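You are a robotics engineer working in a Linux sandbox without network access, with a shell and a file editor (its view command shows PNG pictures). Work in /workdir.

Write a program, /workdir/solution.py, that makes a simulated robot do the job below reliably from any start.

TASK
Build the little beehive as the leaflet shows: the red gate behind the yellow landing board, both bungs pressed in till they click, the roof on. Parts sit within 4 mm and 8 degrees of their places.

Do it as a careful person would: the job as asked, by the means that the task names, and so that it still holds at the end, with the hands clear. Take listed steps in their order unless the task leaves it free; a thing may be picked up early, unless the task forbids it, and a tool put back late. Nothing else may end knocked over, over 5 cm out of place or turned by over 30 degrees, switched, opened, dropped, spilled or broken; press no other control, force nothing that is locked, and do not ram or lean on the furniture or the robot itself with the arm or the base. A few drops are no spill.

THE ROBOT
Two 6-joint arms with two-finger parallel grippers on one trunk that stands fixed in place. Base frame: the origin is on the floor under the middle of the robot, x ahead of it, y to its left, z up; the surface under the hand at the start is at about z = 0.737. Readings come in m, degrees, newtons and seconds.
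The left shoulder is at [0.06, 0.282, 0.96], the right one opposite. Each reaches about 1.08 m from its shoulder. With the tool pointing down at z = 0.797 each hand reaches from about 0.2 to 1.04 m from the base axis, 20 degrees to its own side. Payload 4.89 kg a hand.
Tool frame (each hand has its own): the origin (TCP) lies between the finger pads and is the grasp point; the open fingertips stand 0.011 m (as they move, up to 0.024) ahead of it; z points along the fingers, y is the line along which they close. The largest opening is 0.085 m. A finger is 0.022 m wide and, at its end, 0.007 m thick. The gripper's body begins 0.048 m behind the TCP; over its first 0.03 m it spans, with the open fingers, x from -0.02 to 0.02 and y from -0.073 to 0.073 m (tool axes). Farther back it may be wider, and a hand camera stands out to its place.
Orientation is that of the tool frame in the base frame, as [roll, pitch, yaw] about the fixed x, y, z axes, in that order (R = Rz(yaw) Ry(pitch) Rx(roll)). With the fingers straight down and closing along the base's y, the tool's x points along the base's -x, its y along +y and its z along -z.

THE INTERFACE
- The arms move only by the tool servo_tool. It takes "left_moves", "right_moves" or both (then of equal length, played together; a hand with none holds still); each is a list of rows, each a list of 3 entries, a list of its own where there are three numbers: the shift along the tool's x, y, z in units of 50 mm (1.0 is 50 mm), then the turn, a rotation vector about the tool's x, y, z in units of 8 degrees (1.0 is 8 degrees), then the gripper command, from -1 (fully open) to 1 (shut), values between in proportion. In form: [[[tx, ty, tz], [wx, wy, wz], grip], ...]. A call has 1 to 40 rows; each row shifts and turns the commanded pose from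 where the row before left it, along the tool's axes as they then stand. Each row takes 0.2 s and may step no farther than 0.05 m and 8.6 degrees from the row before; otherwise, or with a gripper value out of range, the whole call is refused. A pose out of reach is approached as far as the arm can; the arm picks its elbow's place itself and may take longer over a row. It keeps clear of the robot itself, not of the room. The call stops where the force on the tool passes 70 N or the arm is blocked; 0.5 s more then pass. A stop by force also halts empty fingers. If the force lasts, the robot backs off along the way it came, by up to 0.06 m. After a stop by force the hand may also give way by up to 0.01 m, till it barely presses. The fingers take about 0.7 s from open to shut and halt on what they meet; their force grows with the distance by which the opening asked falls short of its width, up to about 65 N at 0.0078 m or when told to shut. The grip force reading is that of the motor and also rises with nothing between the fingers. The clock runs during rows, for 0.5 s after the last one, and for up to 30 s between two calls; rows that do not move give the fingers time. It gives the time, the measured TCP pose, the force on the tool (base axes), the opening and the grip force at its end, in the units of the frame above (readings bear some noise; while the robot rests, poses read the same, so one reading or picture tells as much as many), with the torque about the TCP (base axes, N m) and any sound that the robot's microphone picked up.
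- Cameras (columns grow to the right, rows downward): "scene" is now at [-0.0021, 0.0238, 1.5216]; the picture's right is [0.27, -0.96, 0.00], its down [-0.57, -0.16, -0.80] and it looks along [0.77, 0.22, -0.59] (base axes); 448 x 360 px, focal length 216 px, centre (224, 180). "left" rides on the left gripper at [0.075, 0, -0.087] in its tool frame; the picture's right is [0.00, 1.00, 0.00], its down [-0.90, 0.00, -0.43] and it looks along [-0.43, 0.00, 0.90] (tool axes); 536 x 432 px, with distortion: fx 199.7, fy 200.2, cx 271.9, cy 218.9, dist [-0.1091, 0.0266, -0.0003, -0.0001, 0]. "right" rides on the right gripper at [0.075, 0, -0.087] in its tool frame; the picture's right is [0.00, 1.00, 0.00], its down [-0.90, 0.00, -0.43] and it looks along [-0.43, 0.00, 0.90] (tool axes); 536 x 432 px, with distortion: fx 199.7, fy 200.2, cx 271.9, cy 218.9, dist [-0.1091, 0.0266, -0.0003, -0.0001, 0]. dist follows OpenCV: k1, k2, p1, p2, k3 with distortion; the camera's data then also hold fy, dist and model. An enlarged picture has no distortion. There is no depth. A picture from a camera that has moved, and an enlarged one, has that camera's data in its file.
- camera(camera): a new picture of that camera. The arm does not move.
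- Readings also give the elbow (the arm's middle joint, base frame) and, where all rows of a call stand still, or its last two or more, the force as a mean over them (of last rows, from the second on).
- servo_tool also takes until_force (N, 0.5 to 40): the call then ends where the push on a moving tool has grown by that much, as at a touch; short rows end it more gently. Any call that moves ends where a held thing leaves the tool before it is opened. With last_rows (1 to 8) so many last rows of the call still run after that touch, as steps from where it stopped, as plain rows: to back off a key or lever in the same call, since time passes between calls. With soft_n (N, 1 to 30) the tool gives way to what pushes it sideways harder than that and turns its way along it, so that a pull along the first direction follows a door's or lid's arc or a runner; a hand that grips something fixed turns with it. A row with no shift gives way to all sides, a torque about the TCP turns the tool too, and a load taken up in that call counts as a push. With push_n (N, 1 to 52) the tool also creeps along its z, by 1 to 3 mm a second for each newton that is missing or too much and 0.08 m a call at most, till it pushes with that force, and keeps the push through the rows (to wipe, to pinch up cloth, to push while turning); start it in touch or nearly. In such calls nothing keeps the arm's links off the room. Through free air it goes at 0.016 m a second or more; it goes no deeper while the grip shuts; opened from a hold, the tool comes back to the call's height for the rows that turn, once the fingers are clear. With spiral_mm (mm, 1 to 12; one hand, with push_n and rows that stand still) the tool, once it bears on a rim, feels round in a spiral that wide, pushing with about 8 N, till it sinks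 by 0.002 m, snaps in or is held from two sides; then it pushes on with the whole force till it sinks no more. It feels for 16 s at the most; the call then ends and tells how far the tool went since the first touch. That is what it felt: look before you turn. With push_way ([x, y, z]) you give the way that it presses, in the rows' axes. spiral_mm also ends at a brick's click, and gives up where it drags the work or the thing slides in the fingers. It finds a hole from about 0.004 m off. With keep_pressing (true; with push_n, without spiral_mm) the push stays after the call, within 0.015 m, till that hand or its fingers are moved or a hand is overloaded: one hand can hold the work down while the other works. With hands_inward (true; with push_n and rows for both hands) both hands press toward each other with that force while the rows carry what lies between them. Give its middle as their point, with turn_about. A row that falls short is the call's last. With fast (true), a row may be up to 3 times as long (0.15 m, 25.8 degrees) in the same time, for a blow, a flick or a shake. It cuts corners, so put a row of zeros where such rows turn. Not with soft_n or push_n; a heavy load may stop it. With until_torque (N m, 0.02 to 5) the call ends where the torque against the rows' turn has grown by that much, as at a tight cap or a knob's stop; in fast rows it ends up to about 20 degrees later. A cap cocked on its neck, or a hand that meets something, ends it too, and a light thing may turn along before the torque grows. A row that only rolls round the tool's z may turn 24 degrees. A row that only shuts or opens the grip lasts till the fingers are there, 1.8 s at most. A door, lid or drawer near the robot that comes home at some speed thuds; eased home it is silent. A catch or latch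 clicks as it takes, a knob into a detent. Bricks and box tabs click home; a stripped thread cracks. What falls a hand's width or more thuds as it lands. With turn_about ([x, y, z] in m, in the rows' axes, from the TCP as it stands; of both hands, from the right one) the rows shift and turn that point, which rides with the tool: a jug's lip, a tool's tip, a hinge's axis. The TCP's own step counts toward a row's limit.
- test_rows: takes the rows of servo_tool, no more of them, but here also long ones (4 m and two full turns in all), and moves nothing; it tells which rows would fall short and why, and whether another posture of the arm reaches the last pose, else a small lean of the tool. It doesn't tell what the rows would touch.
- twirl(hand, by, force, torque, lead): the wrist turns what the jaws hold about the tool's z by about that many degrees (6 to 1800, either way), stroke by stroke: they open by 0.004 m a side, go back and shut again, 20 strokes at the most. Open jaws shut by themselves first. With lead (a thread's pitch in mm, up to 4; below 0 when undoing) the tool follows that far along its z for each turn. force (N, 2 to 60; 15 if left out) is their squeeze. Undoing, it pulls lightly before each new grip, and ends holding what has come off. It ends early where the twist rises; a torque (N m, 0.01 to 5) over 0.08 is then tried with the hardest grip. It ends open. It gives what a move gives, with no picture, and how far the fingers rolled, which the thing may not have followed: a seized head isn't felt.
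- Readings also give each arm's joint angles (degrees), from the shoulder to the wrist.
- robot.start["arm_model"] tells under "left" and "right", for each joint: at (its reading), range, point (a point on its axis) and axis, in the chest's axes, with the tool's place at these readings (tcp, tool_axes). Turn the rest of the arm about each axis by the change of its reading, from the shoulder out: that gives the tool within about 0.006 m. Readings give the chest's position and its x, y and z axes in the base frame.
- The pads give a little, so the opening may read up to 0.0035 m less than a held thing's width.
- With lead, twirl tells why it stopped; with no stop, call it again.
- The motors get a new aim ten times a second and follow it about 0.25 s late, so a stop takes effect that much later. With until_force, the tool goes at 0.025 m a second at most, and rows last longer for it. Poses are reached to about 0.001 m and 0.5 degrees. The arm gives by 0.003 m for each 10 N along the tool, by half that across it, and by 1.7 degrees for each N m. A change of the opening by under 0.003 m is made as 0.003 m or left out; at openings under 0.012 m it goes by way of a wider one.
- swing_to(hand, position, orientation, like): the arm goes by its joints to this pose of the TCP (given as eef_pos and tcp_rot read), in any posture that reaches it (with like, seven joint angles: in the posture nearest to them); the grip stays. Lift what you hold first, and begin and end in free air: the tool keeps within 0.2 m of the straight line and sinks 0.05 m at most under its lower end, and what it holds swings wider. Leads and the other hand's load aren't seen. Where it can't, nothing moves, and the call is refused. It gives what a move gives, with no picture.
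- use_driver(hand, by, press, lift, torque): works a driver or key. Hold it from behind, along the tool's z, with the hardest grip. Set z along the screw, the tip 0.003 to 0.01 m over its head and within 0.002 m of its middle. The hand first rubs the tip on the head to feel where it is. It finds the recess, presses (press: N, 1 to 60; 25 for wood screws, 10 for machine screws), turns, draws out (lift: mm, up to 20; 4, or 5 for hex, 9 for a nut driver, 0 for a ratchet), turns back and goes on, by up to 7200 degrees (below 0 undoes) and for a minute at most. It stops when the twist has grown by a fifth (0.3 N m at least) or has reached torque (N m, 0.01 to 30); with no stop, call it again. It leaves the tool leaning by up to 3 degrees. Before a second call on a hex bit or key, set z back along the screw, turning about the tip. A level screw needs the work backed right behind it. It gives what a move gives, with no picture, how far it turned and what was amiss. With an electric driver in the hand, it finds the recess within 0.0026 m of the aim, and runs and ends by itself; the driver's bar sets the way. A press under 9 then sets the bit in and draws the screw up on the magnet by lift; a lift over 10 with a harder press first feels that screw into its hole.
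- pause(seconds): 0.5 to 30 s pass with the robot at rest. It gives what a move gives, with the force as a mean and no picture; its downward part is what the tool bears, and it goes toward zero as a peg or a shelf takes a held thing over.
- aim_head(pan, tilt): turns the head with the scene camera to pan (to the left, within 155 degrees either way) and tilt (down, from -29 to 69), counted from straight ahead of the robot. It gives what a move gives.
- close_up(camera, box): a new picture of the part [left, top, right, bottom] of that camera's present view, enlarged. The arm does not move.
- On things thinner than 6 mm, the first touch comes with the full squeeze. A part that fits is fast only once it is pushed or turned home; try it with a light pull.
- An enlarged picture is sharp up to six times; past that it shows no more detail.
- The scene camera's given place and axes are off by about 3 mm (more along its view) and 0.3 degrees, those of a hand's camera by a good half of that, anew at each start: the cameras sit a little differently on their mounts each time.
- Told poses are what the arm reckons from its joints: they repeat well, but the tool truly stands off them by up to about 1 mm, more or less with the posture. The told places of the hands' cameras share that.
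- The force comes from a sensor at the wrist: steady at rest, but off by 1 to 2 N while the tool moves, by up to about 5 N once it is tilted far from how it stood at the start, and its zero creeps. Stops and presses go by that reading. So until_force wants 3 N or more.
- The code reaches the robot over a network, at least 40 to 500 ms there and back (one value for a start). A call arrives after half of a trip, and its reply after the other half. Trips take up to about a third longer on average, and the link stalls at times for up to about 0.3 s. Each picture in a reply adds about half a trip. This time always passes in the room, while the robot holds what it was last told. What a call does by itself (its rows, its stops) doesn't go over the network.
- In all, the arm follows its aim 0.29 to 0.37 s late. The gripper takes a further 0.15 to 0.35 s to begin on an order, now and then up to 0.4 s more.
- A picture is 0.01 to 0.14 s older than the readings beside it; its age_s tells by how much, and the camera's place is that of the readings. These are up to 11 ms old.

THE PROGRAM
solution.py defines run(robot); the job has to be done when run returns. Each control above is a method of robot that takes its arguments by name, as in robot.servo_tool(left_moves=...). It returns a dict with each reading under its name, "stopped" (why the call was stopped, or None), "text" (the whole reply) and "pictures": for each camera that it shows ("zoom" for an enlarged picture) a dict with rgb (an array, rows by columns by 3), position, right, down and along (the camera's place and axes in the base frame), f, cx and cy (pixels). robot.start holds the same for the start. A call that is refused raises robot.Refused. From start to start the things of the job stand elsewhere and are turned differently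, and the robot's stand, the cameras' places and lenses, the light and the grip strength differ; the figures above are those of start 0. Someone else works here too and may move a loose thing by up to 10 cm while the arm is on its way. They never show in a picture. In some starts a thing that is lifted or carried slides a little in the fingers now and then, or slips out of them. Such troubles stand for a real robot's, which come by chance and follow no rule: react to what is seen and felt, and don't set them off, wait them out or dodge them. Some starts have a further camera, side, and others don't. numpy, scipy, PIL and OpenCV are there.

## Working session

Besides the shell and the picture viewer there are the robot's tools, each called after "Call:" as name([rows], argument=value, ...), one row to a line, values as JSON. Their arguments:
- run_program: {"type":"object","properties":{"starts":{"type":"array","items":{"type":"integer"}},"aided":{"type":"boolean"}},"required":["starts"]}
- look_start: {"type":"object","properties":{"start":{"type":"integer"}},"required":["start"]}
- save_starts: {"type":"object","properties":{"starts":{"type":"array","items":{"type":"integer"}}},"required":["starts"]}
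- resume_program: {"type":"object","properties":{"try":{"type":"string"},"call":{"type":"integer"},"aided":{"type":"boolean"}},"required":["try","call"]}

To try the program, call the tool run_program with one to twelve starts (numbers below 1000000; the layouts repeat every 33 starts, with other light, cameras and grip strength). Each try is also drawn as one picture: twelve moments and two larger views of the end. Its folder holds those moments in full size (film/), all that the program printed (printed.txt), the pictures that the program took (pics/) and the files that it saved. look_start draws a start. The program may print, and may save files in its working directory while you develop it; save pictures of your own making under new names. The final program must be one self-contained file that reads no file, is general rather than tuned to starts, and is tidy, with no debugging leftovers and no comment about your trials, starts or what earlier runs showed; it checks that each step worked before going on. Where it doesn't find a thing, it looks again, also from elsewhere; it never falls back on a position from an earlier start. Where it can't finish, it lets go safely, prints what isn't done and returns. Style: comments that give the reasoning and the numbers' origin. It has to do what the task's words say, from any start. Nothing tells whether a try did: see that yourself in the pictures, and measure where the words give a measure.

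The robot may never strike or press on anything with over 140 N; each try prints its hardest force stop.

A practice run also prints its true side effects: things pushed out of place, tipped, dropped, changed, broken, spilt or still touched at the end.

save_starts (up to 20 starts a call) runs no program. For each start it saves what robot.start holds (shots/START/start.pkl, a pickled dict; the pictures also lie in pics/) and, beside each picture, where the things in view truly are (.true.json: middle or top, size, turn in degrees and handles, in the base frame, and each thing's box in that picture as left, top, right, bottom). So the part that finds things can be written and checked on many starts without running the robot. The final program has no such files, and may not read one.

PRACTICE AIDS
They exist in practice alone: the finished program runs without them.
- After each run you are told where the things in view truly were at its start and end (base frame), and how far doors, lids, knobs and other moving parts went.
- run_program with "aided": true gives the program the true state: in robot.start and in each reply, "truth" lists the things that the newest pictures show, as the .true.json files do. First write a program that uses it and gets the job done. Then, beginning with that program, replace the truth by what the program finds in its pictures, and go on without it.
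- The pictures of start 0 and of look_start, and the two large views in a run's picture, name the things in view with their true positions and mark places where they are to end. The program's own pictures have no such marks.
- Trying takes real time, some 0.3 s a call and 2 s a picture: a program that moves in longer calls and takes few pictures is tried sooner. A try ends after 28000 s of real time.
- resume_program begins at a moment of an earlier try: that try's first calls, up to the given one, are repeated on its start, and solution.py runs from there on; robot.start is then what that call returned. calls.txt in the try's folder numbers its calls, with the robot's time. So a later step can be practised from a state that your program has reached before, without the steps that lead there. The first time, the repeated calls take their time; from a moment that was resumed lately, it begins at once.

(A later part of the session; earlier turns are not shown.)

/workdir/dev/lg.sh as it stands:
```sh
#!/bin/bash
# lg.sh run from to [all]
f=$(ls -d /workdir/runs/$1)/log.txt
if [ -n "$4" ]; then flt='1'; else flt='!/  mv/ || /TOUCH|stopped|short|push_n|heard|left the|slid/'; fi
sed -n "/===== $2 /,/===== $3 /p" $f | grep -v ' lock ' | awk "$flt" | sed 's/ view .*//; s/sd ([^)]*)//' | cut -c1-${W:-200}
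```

Call:
run_program(starts=[54,55,56,57,87,89,122,64])

```text
start 54: the program ran to its end; ended at 792 s after 417 calls; force stops 0; side effects: none; picture: runs/023_start54/film.png
truly, at the start (base frame, m): hive floor middle [0.861, 0.184, 0.812], turned 79.0 degrees; end wall middle [0.76, -0.029, 0.807], turned -91.0 degrees; end wall middle [0.756, -0.165, 0.807], turned -91.0 degrees; plain long wall middle [0.713, -0.096, 0.807], turned -91.0 degrees; numbered long wall middle [0.664, -0.095, 0.807], turned -91.0 degrees; entrance gate middle [0.63, 0.112, 0.794], turned -85.0 degrees; wax frame middle [0.868, -0.007, 0.818], turned -85.0 degrees; wax frame middle [0.871, -0.041, 0.818], turned -85.0 degrees; wax frame middle [0.873, -0.075, 0.818], turned -85.0 degrees; wax frame middle [0.876, -0.108, 0.818], turned -85.0 degrees; wax frame middle [0.879, -0.142, 0.818], turned -85.0 degrees; queen excluder middle [0.881, -0.174, 0.812], turned -85.0 degrees; syrup feeder middle [0.884, -0.214, 0.818], turned -85.0 degrees; crown board middle [0.692, 0.508, 0.753], turned -82.0 degrees; hive roof middle [0.923, 0.544, 0.783], turned -80.0 degrees; cork bung middle [0.635, 0.294, 0.751], turned 23.0 degrees
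truly, at the end (base frame, m): hive floor middle [0.86, 0.184, 0.812], turned 79.0 degrees; end wall middle [0.823, 0.075, 0.817], turned -11.0 degrees; end wall middle [0.866, 0.299, 0.817], turned -11.0 degrees; plain long wall middle [0.785, 0.198, 0.817], turned 79.0 degrees; numbered long wall middle [0.909, 0.174, 0.817], turned 79.0 degrees; entrance gate middle [0.914, 0.132, 0.804], turned 79.0 degrees; wax frame middle [0.829, 0.101, 0.824], turned -101.0 degrees; wax frame middle [0.852, 0.223, 0.824], turned -101.0 degrees; queen excluder middle [0.856, 0.243, 0.818], turned -101.0 degrees; syrup feeder middle [0.859, 0.266, 0.824], turned -101.0 degrees; crown board middle [0.845, 0.187, 0.887], turned 79.0 degrees; hive roof middle [0.846, 0.187, 0.906], turned -101.0 degrees; cork bung middle [0.859, 0.261, 0.886], turned 120.0 degrees; cork bung middle [0.831, 0.114, 0.886], turned 136.0 degrees
Setback: the end wall slipped out of the fingers
The hive is built.

start 55: the program ran to its end; ended at 833 s after 406 calls; force stops 0; side effects: none; picture: runs/023_start55/film.png
truly, at the start (base frame, m): hive floor middle [0.8, 0.016, 0.815], turned 86.0 degrees; end wall middle [0.761, -0.237, 0.81], turned -106.0 degrees; end wall middle [0.722, -0.367, 0.81], turned -106.0 degrees; plain long wall middle [0.699, -0.289, 0.81], turned -106.0 degrees; numbered long wall middle [0.651, -0.275, 0.81], turned -106.0 degrees; entrance gate middle [0.624, 0.001, 0.748], turned 119.0 degrees; wax frame middle [0.895, -0.203, 0.821], turned -93.0 degrees; wax frame middle [0.894, -0.237, 0.821], turned -93.0 degrees; wax frame middle [0.892, -0.271, 0.821], turned -93.0 degrees; wax frame middle [0.891, -0.305, 0.821], turned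 -93.0 degrees; wax frame middle [0.889, -0.339, 0.821], turned -93.0 degrees; queen excluder middle [0.888, -0.371, 0.815], turned -93.0 degrees; syrup feeder middle [0.886, -0.411, 0.821], turned -93.0 degrees; crown board middle [0.683, 0.36, 0.756], turned 92.0 degrees; hive roof middle [0.909, 0.346, 0.786], turned -98.0 degrees; cork bung middle [0.642, 0.145, 0.754], turned -12.0 degrees
truly, at the end (base frame, m): hive floor middle [0.8, 0.015, 0.815], turned 86.0 degrees; end wall middle [0.777, -0.097, 0.82], turned -3.0 degrees; end wall middle [0.792, 0.13, 0.82], turned 176.0 degrees; plain long wall middle [0.725, 0.019, 0.82], turned 86.0 degrees; numbered long wall middle [0.85, 0.011, 0.82], turned 86.0 degrees; entrance gate middle [0.86, -0.029, 0.807], turned 86.0 degrees; wax frame middle [0.779, -0.072, 0.827], turned -94.0 degrees; wax frame middle [0.782, -0.041, 0.827], turned -94.0 degrees; wax frame middle [0.784, -0.01, 0.827], turned -94.0 degrees; wax frame middle [0.785, 0.021, 0.827], turned -94.0 degrees; wax frame middle [0.787, 0.052, 0.827], turned -94.0 degrees; queen excluder middle [0.787, 0.073, 0.821], turned -94.0 degrees; syrup feeder middle [0.789, 0.096, 0.827], turned -93.0 degrees; crown board middle [0.785, 0.016, 0.89], turned 86.0 degrees; hive roof middle [0.785, 0.016, 0.909], turned -93.0 degrees; cork bung middle [0.78, -0.058, 0.888], turned 148.0 degrees
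Setback: the gate cannot be taken as planned
The hive is built.

start 56: the program ran to its end; ended at 784 s after 392 calls; force stops 0; side effects: none; picture: runs/023_start56/film.png
truly, at the start (base frame, m): hive floor middle [0.863, 0.122, 0.813], turned 96.0 degrees; end wall middle [0.712, -0.12, 0.808], turned -86.0 degrees; end wall middle [0.721, -0.256, 0.808], turned -86.0 degrees; plain long wall middle [0.672, -0.191, 0.808], turned -86.0 degrees; numbered long wall middle [0.623, -0.194, 0.808], turned -86.0 degrees; entrance gate middle [0.646, 0.063, 0.795], turned -101.0 degrees; wax frame middle [0.848, -0.076, 0.819], turned -81.0 degrees; wax frame middle [0.853, -0.109, 0.819], turned -81.0 degrees; wax frame middle [0.859, -0.143, 0.819], turned -81.0 degrees; wax frame middle [0.865, -0.176, 0.819], turned -81.0 degrees; wax frame middle [0.87, -0.21, 0.819], turned -81.0 degrees; queen excluder middle [0.876, -0.241, 0.813], turned -81.0 degrees; syrup feeder middle [0.882, -0.281, 0.819], turned -81.0 degrees; crown board middle [0.698, 0.462, 0.754], turned -91.0 degrees; hive roof middle [0.893, 0.444, 0.784], turned -94.0 degrees; cork bung middle [0.653, 0.233, 0.752], turned 23.0 degrees
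truly, at the end (base frame, m): hive floor middle [0.863, 0.122, 0.813], turned 96.0 degrees; end wall middle [0.858, 0.007, 0.818], turned 6.0 degrees; end wall middle [0.836, 0.233, 0.818], turned 6.0 degrees; plain long wall middle [0.788, 0.113, 0.818], turned 96.0 degrees; numbered long wall middle [0.913, 0.126, 0.818], turned 96.0 degrees; entrance gate middle [0.93, 0.087, 0.805], turned 96.0 degrees; wax frame middle [0.858, 0.032, 0.825], turned -84.0 degrees; wax frame middle [0.854, 0.063, 0.825], turned -84.0 degrees; wax frame middle [0.851, 0.094, 0.825], turned -84.0 degrees; wax frame middle [0.848, 0.125, 0.825], turned -84.0 degrees; wax frame middle [0.845, 0.156, 0.825], turned -84.0 degrees; queen excluder middle [0.842, 0.177, 0.819], turned -84.0 degrees; syrup feeder middle [0.839, 0.2, 0.825], turned -84.0 degrees; crown board middle [0.848, 0.12, 0.887], turned -84.0 degrees; hive roof middle [0.848, 0.12, 0.907], turned 96.0 degrees; cork bung middle [0.841, 0.195, 0.887], turned -82.0 degrees
The hive is built.

start 57: the program ran to its end; ended at 796 s after 385 calls; force stops 0; side effects: none; picture: runs/023_start57/film.png
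truly, at the start (base frame, m): hive floor middle [0.862, 0.222, 0.819], turned 84.0 degrees; end wall middle [0.706, -0.054, 0.814], turned -99.0 degrees; end wall middle [0.683, -0.189, 0.814], turned -99.0 degrees; plain long wall middle [0.65, -0.114, 0.814], turned -99.0 degrees; numbered long wall middle [0.602, -0.106, 0.814], turned -99.0 degrees; entrance gate middle [0.635, 0.166, 0.801], turned -106.0 degrees; wax frame middle [0.947, -0.008, 0.825], turned -115.0 degrees; wax frame middle [0.932, -0.039, 0.825], turned -115.0 degrees; wax frame middle [0.918, -0.07, 0.825], turned -115.0 degrees; wax frame middle [0.904, -0.101, 0.825], turned -115.0 degrees; wax frame middle [0.89, -0.132, 0.825], turned -115.0 degrees; queen excluder middle [0.877, -0.161, 0.819], turned -115.0 degrees; syrup feeder middle [0.86, -0.197, 0.825], turned -115.0 degrees; crown board middle [0.66, 0.491, 0.76], turned -95.0 degrees; hive roof middle [0.865, 0.578, 0.79], turned -90.0 degrees; cork bung middle [0.659, 0.308, 0.758], turned -68.0 degrees
truly, at the end (base frame, m): hive floor middle [0.862, 0.221, 0.819], turned 84.0 degrees; end wall middle [0.834, 0.109, 0.824], turned 174.0 degrees; end wall middle [0.859, 0.336, 0.824], turned -6.0 degrees; plain long wall middle [0.786, 0.228, 0.824], turned 84.0 degrees; numbered long wall middle [0.911, 0.215, 0.824], turned 84.0 degrees; entrance gate middle [0.92, 0.174, 0.811], turned 84.0 degrees; wax frame middle [0.838, 0.135, 0.831], turned -96.0 degrees; wax frame middle [0.843, 0.197, 0.831], turned -96.0 degrees; wax frame middle [0.846, 0.227, 0.831], turned -96.0 degrees; wax frame middle [0.849, 0.258, 0.831], turned -96.0 degrees; queen excluder middle [0.852, 0.28, 0.825], turned -96.0 degrees; syrup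 feeder middle [0.854, 0.302, 0.831], turned -96.0 degrees; crown board middle [0.847, 0.223, 0.893], turned -96.0 degrees; hive roof middle [0.847, 0.223, 0.913], turned -96.0 degrees; cork bung middle [0.839, 0.149, 0.892], turned -95.0 degrees; cork bung middle [0.855, 0.298, 0.893], turned -57.0 degrees
The hive is built.

start 87: the program ran to its end; ended at 819 s after 367 calls; force stops 0; side effects: none; picture: runs/023_start87/film.png
truly, at the start (base frame, m): hive floor middle [0.861, 0.184, 0.808], turned 79.0 degrees; end wall middle [0.76, -0.029, 0.802], turned -91.0 degrees; end wall middle [0.756, -0.165, 0.802], turned -91.0 degrees; plain long wall middle [0.713, -0.096, 0.802], turned -91.0 degrees; numbered long wall middle [0.664, -0.095, 0.802], turned -91.0 degrees; entrance gate middle [0.63, 0.112, 0.789], turned -85.0 degrees; wax frame middle [0.868, -0.007, 0.814], turned -85.0 degrees; wax frame middle [0.871, -0.041, 0.814], turned -85.0 degrees; wax frame middle [0.873, -0.075, 0.814], turned -85.0 degrees; wax frame middle [0.876, -0.108, 0.814], turned -85.0 degrees; wax frame middle [0.879, -0.142, 0.814], turned -85.0 degrees; queen excluder middle [0.881, -0.174, 0.808], turned -85.0 degrees; syrup feeder middle [0.884, -0.214, 0.814], turned -85.0 degrees; crown board middle [0.692, 0.508, 0.749], turned -82.0 degrees; hive roof middle [0.923, 0.544, 0.778], turned -80.0 degrees; cork bung middle [0.635, 0.294, 0.747], turned 23.0 degrees
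truly, at the end (base frame, m): hive floor middle [0.86, 0.183, 0.808], turned 79.0 degrees; end wall middle [0.825, 0.074, 0.812], turned 170.0 degrees; end wall middle [0.866, 0.298, 0.812], turned -11.0 degrees; plain long wall middle [0.786, 0.196, 0.812], turned 79.0 degrees; numbered long wall middle [0.909, 0.173, 0.812], turned 79.0 degrees; entrance gate middle [0.914, 0.132, 0.799], turned 79.0 degrees; wax frame middle [0.829, 0.099, 0.82], turned -101.0 degrees; wax frame middle [0.834, 0.13, 0.82], turned -101.0 degrees; wax frame middle [0.841, 0.161, 0.82], turned -101.0 degrees; wax frame middle [0.846, 0.191, 0.82], turned -101.0 degrees; wax frame middle [0.852, 0.221, 0.82], turned -100.0 degrees; queen excluder middle [0.856, 0.242, 0.814], turned -101.0 degrees; syrup feeder middle [0.86, 0.265, 0.82], turned -100.0 degrees; crown board middle [0.846, 0.186, 0.882], turned -100.0 degrees; hive roof middle [0.847, 0.187, 0.901], turned -101.0 degrees; cork bung middle [0.859, 0.26, 0.881], turned 70.0 degrees
The hive is built.

start 89: the program ran to its end; ended at 1253 s after 611 calls; force stops 0; side effects: none; picture: runs/023_start89/film.png
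truly, at the start (base frame, m): hive floor middle [0.863, 0.122, 0.821], turned 96.0 degrees; end wall middle [0.712, -0.12, 0.815], turned -86.0 degrees; end wall middle [0.721, -0.256, 0.815], turned -86.0 degrees; plain long wall middle [0.672, -0.191, 0.815], turned -86.0 degrees; numbered long wall middle [0.623, -0.194, 0.815], turned -86.0 degrees; entrance gate middle [0.646, 0.063, 0.803], turned -101.0 degrees; wax frame middle [0.848, -0.076, 0.827], turned -81.0 degrees; wax frame middle [0.853, -0.109, 0.827], turned -81.0 degrees; wax frame middle [0.859, -0.143, 0.827], turned -81.0 degrees; wax frame middle [0.865, -0.176, 0.827], turned -81.0 degrees; wax frame middle [0.87, -0.21, 0.827], turned -81.0 degrees; queen excluder middle [0.876, -0.241, 0.821], turned -81.0 degrees; syrup feeder middle [0.882, -0.281, 0.827], turned -81.0 degrees; crown board middle [0.698, 0.462, 0.762], turned -91.0 degrees; hive roof middle [0.893, 0.444, 0.791], turned -94.0 degrees; cork bung middle [0.653, 0.233, 0.76], turned 23.0 degrees
truly, at the end (base frame, m): hive floor middle [0.885, 0.268, 0.821], turned 128.0 degrees; end wall middle [0.944, 0.17, 0.825], turned -142.0 degrees; end wall middle [0.802, 0.349, 0.825], turned 38.0 degrees; plain long wall middle [0.826, 0.221, 0.825], turned 128.0 degrees; numbered long wall middle [0.925, 0.3, 0.825], turned 128.0 degrees; entrance gate middle [0.959, 0.277, 0.813], turned 128.0 degrees; wax frame middle [0.928, 0.191, 0.833], turned -51.0 degrees; wax frame middle [0.908, 0.215, 0.833], turned -51.0 degrees; wax frame middle [0.889, 0.24, 0.833], turned -51.0 degrees; wax frame middle [0.87, 0.264, 0.833], turned -51.0 degrees; wax frame middle [0.85, 0.288, 0.833], turned -51.0 degrees; queen excluder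 middle [0.839, 0.304, 0.827], turned -51.0 degrees; syrup feeder middle [0.824, 0.323, 0.833], turned 129.0 degrees; crown board middle [0.873, 0.26, 0.895], turned -52.0 degrees; hive roof middle [0.874, 0.259, 0.915], turned 128.0 degrees; cork bung middle [0.827, 0.319, 0.894], turned -14.0 degrees
Setback: the hive floor is not where it was
Setback: the feeder does not sit right
Setback: the feeder is not where it was
The hive is built.

start 122: the program ran to its end; ended at 779 s after 392 calls; force stops 0; side effects: none; picture: runs/023_start122/film.png
truly, at the start (base frame, m): hive floor middle [0.863, 0.122, 0.805], turned 96.0 degrees; end wall middle [0.712, -0.12, 0.799], turned -86.0 degrees; end wall middle [0.721, -0.256, 0.799], turned -86.0 degrees; plain long wall middle [0.672, -0.191, 0.799], turned -86.0 degrees; numbered long wall middle [0.623, -0.194, 0.799], turned -86.0 degrees; entrance gate middle [0.646, 0.063, 0.787], turned -101.0 degrees; wax frame middle [0.848, -0.076, 0.811], turned -81.0 degrees; wax frame middle [0.853, -0.109, 0.811], turned -81.0 degrees; wax frame middle [0.859, -0.143, 0.811], turned -81.0 degrees; wax frame middle [0.865, -0.176, 0.811], turned -81.0 degrees; wax frame middle [0.87, -0.21, 0.811], turned -81.0 degrees; queen excluder middle [0.876, -0.241, 0.805], turned -81.0 degrees; syrup feeder middle [0.882, -0.281, 0.811], turned -81.0 degrees; crown board middle [0.698, 0.462, 0.746], turned -91.0 degrees; hive roof middle [0.893, 0.444, 0.775], turned -94.0 degrees; cork bung middle [0.653, 0.233, 0.744], turned 23.0 degrees
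truly, at the end (base frame, m): hive floor middle [0.863, 0.121, 0.805], turned 96.0 degrees; end wall middle [0.859, 0.007, 0.809], turned 5.0 degrees; end wall middle [0.836, 0.233, 0.809], turned 6.0 degrees; plain long wall middle [0.787, 0.113, 0.809], turned 96.0 degrees; numbered long wall middle [0.913, 0.126, 0.809], turned 96.0 degrees; entrance gate middle [0.929, 0.088, 0.797], turned 96.0 degrees; wax frame middle [0.853, 0.064, 0.817], turned -84.0 degrees; wax frame middle [0.85, 0.094, 0.817], turned -84.0 degrees; wax frame middle [0.847, 0.125, 0.817], turned -84.0 degrees; wax frame middle [0.844, 0.156, 0.817], turned -84.0 degrees; queen excluder middle [0.842, 0.177, 0.811], turned -84.0 degrees; syrup feeder middle [0.84, 0.2, 0.817], turned -84.0 degrees; crown board middle [0.847, 0.12, 0.879], turned 96.0 degrees; hive roof middle [0.848, 0.12, 0.898], turned -84.0 degrees; cork bung middle [0.855, 0.046, 0.878], turned -135.0 degrees; cork bung middle [0.84, 0.195, 0.878], turned 162.0 degrees
The hive is built.

start 64: the program ran to its end; ended at 831 s after 384 calls; force stops 0; side effects: none; picture: runs/023_start64/film.png
truly, at the start (base frame, m): hive floor middle [0.769, 0.316, 0.817], turned 110.0 degrees; end wall middle [0.633, 0.015, 0.811], turned -87.0 degrees; end wall middle [0.639, -0.121, 0.811], turned -87.0 degrees; plain long wall middle [0.591, -0.055, 0.811], turned -87.0 degrees; numbered long wall middle [0.542, -0.057, 0.811], turned -87.0 degrees; entrance gate middle [0.539, 0.197, 0.799], turned -87.0 degrees; wax frame middle [0.816, 0.112, 0.823], turned -101.0 degrees; wax frame middle [0.809, 0.078, 0.823], turned -101.0 degrees; wax frame middle [0.803, 0.045, 0.823], turned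 -101.0 degrees; wax frame middle [0.796, 0.012, 0.823], turned -101.0 degrees; wax frame middle [0.789, -0.022, 0.823], turned -101.0 degrees; queen excluder middle [0.783, -0.053, 0.817], turned -101.0 degrees; syrup feeder middle [0.775, -0.092, 0.823], turned -101.0 degrees; crown board middle [0.519, 0.608, 0.758], turned -80.0 degrees; hive roof middle [0.729, 0.645, 0.787], turned -80.0 degrees; cork bung middle [0.56, 0.413, 0.756], turned -110.0 degrees
truly, at the end (base frame, m): hive floor middle [0.769, 0.316, 0.817], turned 110.0 degrees; end wall middle [0.794, 0.203, 0.821], turned 20.0 degrees; end wall middle [0.717, 0.418, 0.821], turned -160.0 degrees; plain long wall middle [0.697, 0.289, 0.821], turned 110.0 degrees; numbered long wall middle [0.816, 0.331, 0.821], turned 110.0 degrees; entrance gate middle [0.842, 0.298, 0.809], turned 110.0 degrees; wax frame middle [0.775, 0.257, 0.829], turned 110.0 degrees; wax frame middle [0.764, 0.286, 0.829], turned 109.0 degrees; wax frame middle [0.753, 0.315, 0.829], turned -70.0 degrees; wax frame middle [0.742, 0.344, 0.829], turned -70.0 degrees; queen excluder middle [0.736, 0.364, 0.823], turned -70.0 degrees; syrup feeder middle [0.727, 0.385, 0.829], turned -71.0 degrees; crown board middle [0.754, 0.311, 0.891], turned 109.0 degrees; hive roof middle [0.755, 0.31, 0.911], turned 109.0 degrees; cork bung middle [0.729, 0.382, 0.89], turned -116.0 degrees; cork bung middle [0.779, 0.24, 0.89], turned 112.0 degrees
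The hive is built.
```

```bash
cd /workdir && ls runs | tail -12 && grep "hive move" runs/023_start89/log.txt; cat runs/023_start89/printed.txt | tail -30; wc -l solution.py src/*
```

```text
021_start31
022_start21
022_start22
022_start23
023_start122
023_start54
023_start55
023_start56
023_start57
023_start64
023_start87
023_start89
Setback: the hive floor is not where it was
Setback: the feeder does not sit right
Setback: the feeder is not where it was
The hive is built.
  2744 solution.py
   264 src/10_geometry.py
   155 src/20_parts.py
    41 src/25_hand.py
   279 src/30_vision.py
   329 src/35_search.py
   143 src/40_reach.py
   181 src/50_grasps.py
   204 src/60_robot.py
   284 src/70_room.py
   414 src/80_planner.py
   405 src/90_job.py
  5443 total
```

```bash
cd /workdir && W=170 dev/lg.sh 023_start89 11 12 | head -120
```

```text
[678|92] ===== 11 feeder
[678|92] route feeder 3.06 [('right', 'tcp 0 -44 9 z 0.0 0.9 -0.5 x 0 -1 -1')]
[684|92] snap 56 study feeder [0.77 0.85]  dpart (1.0 -0.1 -0.6 | 0.15 0.44 -0.57) dbase (0.4 0.2 -0.2 | -0.01 -0.01 -0.02)
[705|94] snap 57 study feeder [0.99 0.85]  dhold (0.8 0.1 -0.3 | -0.91 0.03 -1.21) dbase (-0.8 -1.1 0.7 | 0.03 0.02 -0.16)
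[709|95] snap 58 study feeder [0.97 0.89]  dhold (0.2 -0.2 -0.6 | 0.42 -0.27 0.56) dbase (0.6 -0.2 0.7 | 0.03 0.02 0.01)
[713|95] off at entry (-0.3 0.0 -0.2 | -0.11 -0.08 -0.01)
[719|95]   mv r 29 {'until_force': 5} [856.5 207.2 911.4] (-0.8 -0.2 6.7 | -0.00 0.00 -0.00) F [4.9 1.1 1.1] w 34.0 stopped in row 29 (right hand): TOUCH; the commanded p
[719|95] lowered to 19.7 drop 13.0
[721|95]   mv r 5 {'until_force': 5} [856.4 207.1 911.4] (-0.1 -0.1 6.7 | -0.00 0.00 0.10) F [5.2 1.4 1.3] w 34.0 stopped in row 5 (right hand): TOUCH; the commanded pose
[721|95] lowered to 19.7 drop 13.0
[728|97] snap 59 study feeder [0.94 0.86]  dhold (0.9 -0.5 -2.6 | 1.42 -0.90 1.12) dbase (1.1 1.4 0.0 | 0.00 0.01 -0.08)
[734|97] off at entry (-0.1 -0.1 0.4 | 0.05 0.10 -0.12)
[741|97] lowered to 13.0 drop 13.0
[745|98] lookouts [0.49] 0.91
[745|99] snap 60 study feeder [0.81 0.9 ]  dpart (-3.8 1.2 8.2 | 5.12 0.00 -0.71) dbase (-0.7 -0.5 0.6 | 0.00 0.01 0.41)
[745|99] seated (2.9 2.5 7.8 | -0.60 -5.08 -0.74) [5.23 8.37 0.87]
[745|99] lookouts [0.] 0.88
[758|101] snap 61 study feeder [0.84 0.86]  dpart (1.9 -0.9 1.7 | -3.82 0.19 1.90) dbase (-0.5 -0.3 1.0 | 0.03 0.04 -0.28)
[758|101] seated (1.8 0.7 8.4 | 0.06 -1.28 1.42) [1.71 9.18 1.41]
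[758|102] lookouts [0.] 0.62
[764|104] snap 62 study feeder [0.92 0.86]  dpart (1.1 -0.4 2.7 | -0.86 -1.52 0.36) dbase (0.4 -0.0 1.1 | 0.03 0.04 -0.05)
[764|104] seated (1.3 0.1 9.9 | -1.38 -0.20 1.84) [ 2.19 10.8   2.13]
[776|104]   mv l 7 {'push_n': 10} [897.7 213.1 884.9] (0.3 -0.1 -29.3 | -0.03 0.10 -0.00) F [ 0.  -0.2 -0.1] w 0.0  
[780|104] lookouts [0.6] 1.0
[780|106] snap 63 study feeder [0.92 0.82]  dpart (-1.1 -0.4 -1.4 | 1.11 1.16 -1.46) dbase (-0.2 -0.4 1.0 | 0.01 0.02 -0.08)
[780|106] seated (1.3 1.1 7.4 | -0.39 -1.41 0.45) [1.89 8.27 0.39]
[780|106] lookouts [0.] 0.57
[786|108] snap 64 study feeder [0.91 0.82]  dpart (1.0 0.6 1.9 | -0.01 -0.55 -0.03) dbase (1.2 0.9 0.6 | 0.01 0.03 0.07)
[786|108] seated (1.1 1.1 8.6 | -0.97 -1.33 0.36) [1.85 8.69 0.94]
[786|108] lookouts [0.] 0.59
[792|111] snap 65 study feeder [0.94 0.79]  dpart (0.5 0.2 0.7 | -0.00 0.06 0.04) dbase (0.5 0.3 0.7 | 0.00 0.02 0.02)
[792|111] seated (1.0 1.2 8.6 | -0.93 -1.33 0.38) [1.98 8.71 0.91]
[792|111] SETBACK the feeder does not sit right
[800|111] snap 66 stock
[800|112] lookouts [0.8] 0.99
[806|113] snap 67 study feeder [0.89 0.84]  dpart (-0.8 -0.6 0.5 | 0.46 0.01 -0.05) dbase (-1.0 -0.5 0.5 | 0.02 0.02 0.06)
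[806|113] seated (0.9 0.9 8.6 | -0.99 -1.77 0.27) [1.32 8.64 0.97]
[806|113] lookouts [0.] 0.65
[811|116] snap 68 study feeder [0.9  0.85]  dpart (0.5 -0.0 0.9 | -0.24 0.06 0.16) dbase (0.8 -0.1 0.5 | 0.03 0.03 0.02)
[811|116] seated (1.0 1.1 8.9 | -0.93 -1.50 0.41) [1.71 9.08 0.93]
[811|116] lookouts [0.] 0.65
[820|119] snap 69 study feeder [0.93 0.82]  dpart (0.0 0.1 0.7 | 0.01 -0.03 0.00) dbase (-0.0 0.1 0.8 | 0.03 0.02 -0.02)
[820|119] seated (1.0 1.1 8.8 | -0.98 -1.48 0.43) [2.04 9.33 0.99]
[832|119]   mv l 7 {'push_n': 10} [899.3 211.3 895.3] (1.8 -1.0 -16.7 | -0.02 -0.36 -0.10) F [ 3.3 -0.4  9.3] w 0.0  
[836|119] lookouts [0.65] 1.0
[836|121] snap 70 study feeder [0.42 0.81]  dpart (0.7 0.1 -0.6 | -1.85 -0.30 -0.58) dbase (-1.1 1.1 0.2 | -0.02 0.01 0.56)
[836|121] SETBACK the feeder is not where it was
[843|122] search feeder [(0.0, 0.0), (0.0, 0.0), (0.0, 0.0), (0.0, 0.0), (0.0, 0.0), (0.0, 0.0)]
[843|122] search feeder [(0.0, 0.0)]
[843|122] search feeder [(0.0, 0.0)]
[843|123] search feeder [(0.0, 0.0), (0.0, 0.0), (0.0, 0.0), (0.0, 0.0), (0.0, 0.0), (0.0, 0.0)]
[843|123] search feeder [(0.0, 0.0), (0.0, 0.0), (0.0, 0.0), (0.0, 0.0)]
[843|123] find feeder False 0.0  None [1229.68  310.77  799.89] [-0. -0.  1.]
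[843|123] snap 71 stock
[859|126] search feeder [(0.06, 0.0), (0.03, 0.0), (0.05, 0.0), (0.05, 0.0), (0.03, 0.0), (0.03, 0.0)]
[859|126] search feeder [(0.0, 0.0)]
[859|126] search feeder [(0.0, 0.0)]
[859|130] search feeder [(0.12, 0.02), (0.09, 0.01), (0.09, 0.01), (0.07, 0.01), (0.1, 0.01), (0.1, 0.01)]
[859|131] search feeder [(0.12, 0.02), (0.12, 0.02), (0.12, 0.01), (0.12, 0.02)]
[859|131] find feeder False 0.12 fallen None [743.23 276.7  837.  ] [ 0.19  0.97 -0.15]
[859|131] snap 72 stock
[879|133] search feeder [(0.0, 0.0), (0.0, 0.0), (0.0, 0.0), (0.0, 0.0), (0.0, 0.0), (0.0, 0.0)]
[879|133] search feeder [(0.0, 0.0)]
[879|133] search feeder [(0.0, 0.0)]
[879|135] search feeder [(0.01, 0.0), (0.01, 0.0), (0.0, 0.0), (0.01, 0.0), (0.0, 0.0), (0.0, 0.0)]
[879|135] search feeder [(0.01, 0.0), (0.01, 0.0), (0.01, 0.0), (0.01, 0.0)]
[879|135] find feeder False 0.01 fallen None [1151.57  360.13  937.39] [-0.32 -0.32  0.89]
[879|135] snap 73 stock
[901|139] search feeder [(0.0, 0.0), (0.0, 0.0), (0.0, 0.0), (0.0, 0.0), (0.0, 0.0), (0.0, 0.0)]
[901|139] search feeder [(0.0, 0.0)]
[901|139] search feeder [(0.0, 0.0)]
[901|143] search feeder [(0.0, 0.0), (0.0, 0.0), (0.0, 0.0), (0.0, 0.0), (0.0, 0.0), (0.0, 0.0)]
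[901|143] search feeder [(0.0, 0.0), (0.0, 0.0), (0.0, 0.0), (0.0, 0.0)]
[901|143] find feeder False 0.0  None [946.07 190.92 799.89] [-0.  0.  1.]
[901|143] snap 74 stock
[926|147] search feeder [(0.01, 0.0), (0.01, 0.0), (0.0, 0.0), (0.01, 0.0), (0.01, 0.0), (0.0, 0.0)]
[926|147] search feeder [(0.0, 0.0)]
[926|147] search feeder [(0.01, 0.0)]
[926|151] search feeder [(0.6, 0.45), (0.65, 0.52), (0.31, 0.13), (0.47, 0.29), (0.31, 0.14), (0.63, 0.49)]
[926|151] search feeder [(0.65, 0.52), (0.46, 0.28), (0.46, 0.28), (0.65, 0.52)]
[926|151] find feeder True 0.65 fallen None [809.4  313.49 924.89] [0.01 0.54 0.84]
[926|151] snap 75 stock
[938|151] still roof 0.14 1.64
[938|151] still hive floor 0.04 4.37
[938|152] search roof [(0.79, 1.15), (0.78, 1.15), (0.78, 1.12), (0.8, 1.18), (0.59, 0.67), (0.79, 1.17)]
[938|152] find roof True 0.8  None [874.23 547.51 792.15] [-0.  0.  1.]
[938|156] search hive floor [(0.62, 1.21), (0.62, 1.22), (0.62, 1.19), (0.63, 1.23), (0.61, 1.19), (0.62, 1.21)]
[938|156] find hive floor True 0.63  None [884.25 267.93 821.63] [0. 0. 1.]
[938|156] snap 76 stock
[938|158] route feeder 1.33 [('left', 'tcp 0 -24 14 z 0.0 -0.0 -1.0 x 0 -1 0')]
[949|159] snap 77 study feeder [0.85]  dpart (3.0 -1.3 -0.3 | 0.48 -1.25 0.66)
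[949|159] search feeder [(0.74, 0.53)]
[949|159] search feeder [(0.71, 0.41)]
[968|161] snap 78 study feeder [0.89 0.79]  dhold (3.2 0.4 -2.4 | 1.19 0.25 -0.21) dbase (0.7 0.8 -0.1 | -0.00 0.04 -0.10)
[968|163] snap 79 study feeder [0.88 0.8 ]  dhold (0.0 0.1 0.0 | 0.11 -0.07 0.11) dbase (-0.2 0.1 -0.1 | -0.02 0.02 -0.01)
[977|166] snap 80 study feeder [0.84 0.8 ]  dhold (0.4 -0.0 0.1 | 0.04 -0.54 -0.03) dbase (0.1 -0.2 -0.1 | -0.01 0.02 -0.00)
[981|166] off at entry (-0.2 0.3 0.5 | -0.13 -0.05 0.12)
[989|166]   mv l 36 {'until_force': 5} [839.  334.9 905.2] (0.5 -0.6 3.4 | -0.08 -0.06 -0.00) F [-0.2  0.5  0.2] w 34.0 stopped in row 36 (left hand): TOUCH; the commande
[989|166] lowered to 11.9 drop 8.500000000000002
[990|166]   mv l 3 {'until_force': 5} [839.  334.9 905.2] (0.0 0.0 3.4 | 0.00 -0.00 0.00) F [0.1 0.3 0.4] w 34.0 stopped in row 3 (left hand): TOUCH; the commanded pose n
[990|166] lowered to 11.9 drop 8.500000000000002
[994|168] snap 81 study feeder [0.85 0.81]  dhold (0.2 0.0 0.5 | 0.03 -0.28 0.05) dbase (0.1 0.2 -0.2 | -0.00 0.01 0.02)
[998|168] off at entry (0.1 0.1 0.5 | 0.05 -0.09 0.08)
[1006|168]   mv l 36 {'until_force': 5} [839.4 335.2 905.2] (0.6 -0.9 2.8 | -0.08 -0.06 -0.00) F [-0.2  0.5  1.1] w 34.0 stopped in row 36 (left hand): TOUCH; the command
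[1006|168] lowered to 11.3 drop 8.500000000000002
[1008|168]   mv l 2 {'until_force': 5} [839.2 334.9 905.2] (-0.2 -0.3 2.8 | 0.00 0.00 0.00) F [-0.5  0.4  1.3] w 34.0 stopped in row 2 (left hand): TOUCH; the commanded p
[1008|168] lowered to 11.3 drop 8.500000000000002
[1011|170] snap 82 study feeder [0.86 0.8 ]  dhold (-0.1 -0.0 -0.3 | -0.09 0.16 -0.00) dbase (0.0 -0.1 -0.2 | -0.01 0.02 -0.00)
[1016|170] off at entry (0.1 -0.0 0.4 | -0.10 0.03 0.06)
[1024|170] lowered to 11.5 drop 8.500000000000002
[1025|170] lowered to 11.4 drop 8.500000000000002
[1029|172] snap 83 study feeder [0.9  0.81]  dhold (0.4 -0.0 -0.0 | -0.10 -0.16 -0.00) dbase (0.3 -0.2 -0.1 | -0.02 0.02 -0.02)
[1033|172] off at entry (-0.5 -0.0 0.1 | 0.03 0.23 0.09)
[1041|173]   mv l 33 {'until_force': 5} [839.2 334.9 904.9] (0.3 -0.6 2.7 | -0.14 0.02 -0.40) F [-0.4  0.1  0.9] w 34.0 stopped in row 33 (left hand): TOUCH; the commande
[1041|173] lowered to 11.2 drop 8.500000000000002
[1042|173] lowered to 11.0 drop 8.500000000000002
[1047|173] lookouts [0.71] 0.9
[1047|174] snap 84 study feeder [0.93 0.76]  dpart (0.2 0.6 0.4 | 0.42 0.26 0.71) dbase (-0.4 0.1 -0.0 | -0.01 0.04 -0.03)
[1047|174] seated (-0.2 -0.8 0.1 | -0.12 -0.47 0.60) [0.54 0.17 0.74]
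[1047|174] ===== 12 crown board
```

```bash
cd /workdir && grep -n "find hive floor\|SETBACK\|tow" runs/023_start89/log.txt | cut -c1-170; cat dev/sv.py | head -40; ls runs/023_start89 | head; sed -n 825,845p runs/023_start89/calls.txt | cut -c1-200
```

```text
14:[7|8] find hive floor True 0.75  None [873.97 118.82 811.06] [-0. -0.  1.]
44:[43|25] find hive floor True 0.83  None [862.36 121.83 821.65] [0. 0. 1.]
77:[91|34] SETBACK the hive floor is not where it was
79:[91|36] find hive floor True 0.73  None [924.84 134.59 821.65] [ 0. -0.  1.]
540:[792|111] SETBACK the feeder does not sit right
571:[836|121] SETBACK the feeder is not where it was
624:[938|156] find hive floor True 0.63  None [884.25 267.93 821.63] [0. 0. 1.]
exec(open('/workdir/dev/common.py').read())
# sv.py cols size run:n[:name|x,y,z[:radius]] ... all views of a snap round a point (default: middle of the last view), wire of named loose thing
ims=[]
for a in sys.argv[3:]:
    run,n,*o=a.split(':');V,T=load(run,n);G=[]
    z=[t for t in T if t.name=='leaflet'][0].pose[2,3]
    if o and o[0] and o[0][0].isalpha():
        G=[t for t in T if t.name==o[0]] or [t for t in T if t.name.startswith(o[0])];G=[t for t in G if t.cname in(None,'left','right')] or G;c=G[0].middle
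    elif o and o[0]:c=np.array([float(x) for x in o[0].split(',')])
    else:
        _r=np.r_[(np.array([V[0].width/2,V[0].height/2])-V[0].centre)/V[0].f,1]@V[0].pose[:3,:3].T;c=V[0].eye+_r*(z+.06-V[0].eye[2])/_r[2]
    r=float(o[1]) if len(o)>1 else .16
    ims+=[wire(v,G,c,int(v.f*r/np.linalg.norm(v.eye-c)),int(sys.argv[2])) for v in V]
mont(ims,int(sys.argv[1]),'/workdir/tmp/m.png')
calls.txt
film
film.png
log.txt
pics
printed.txt
s001.pkl
s002.pkl
s003.pkl
s004.pkl
```

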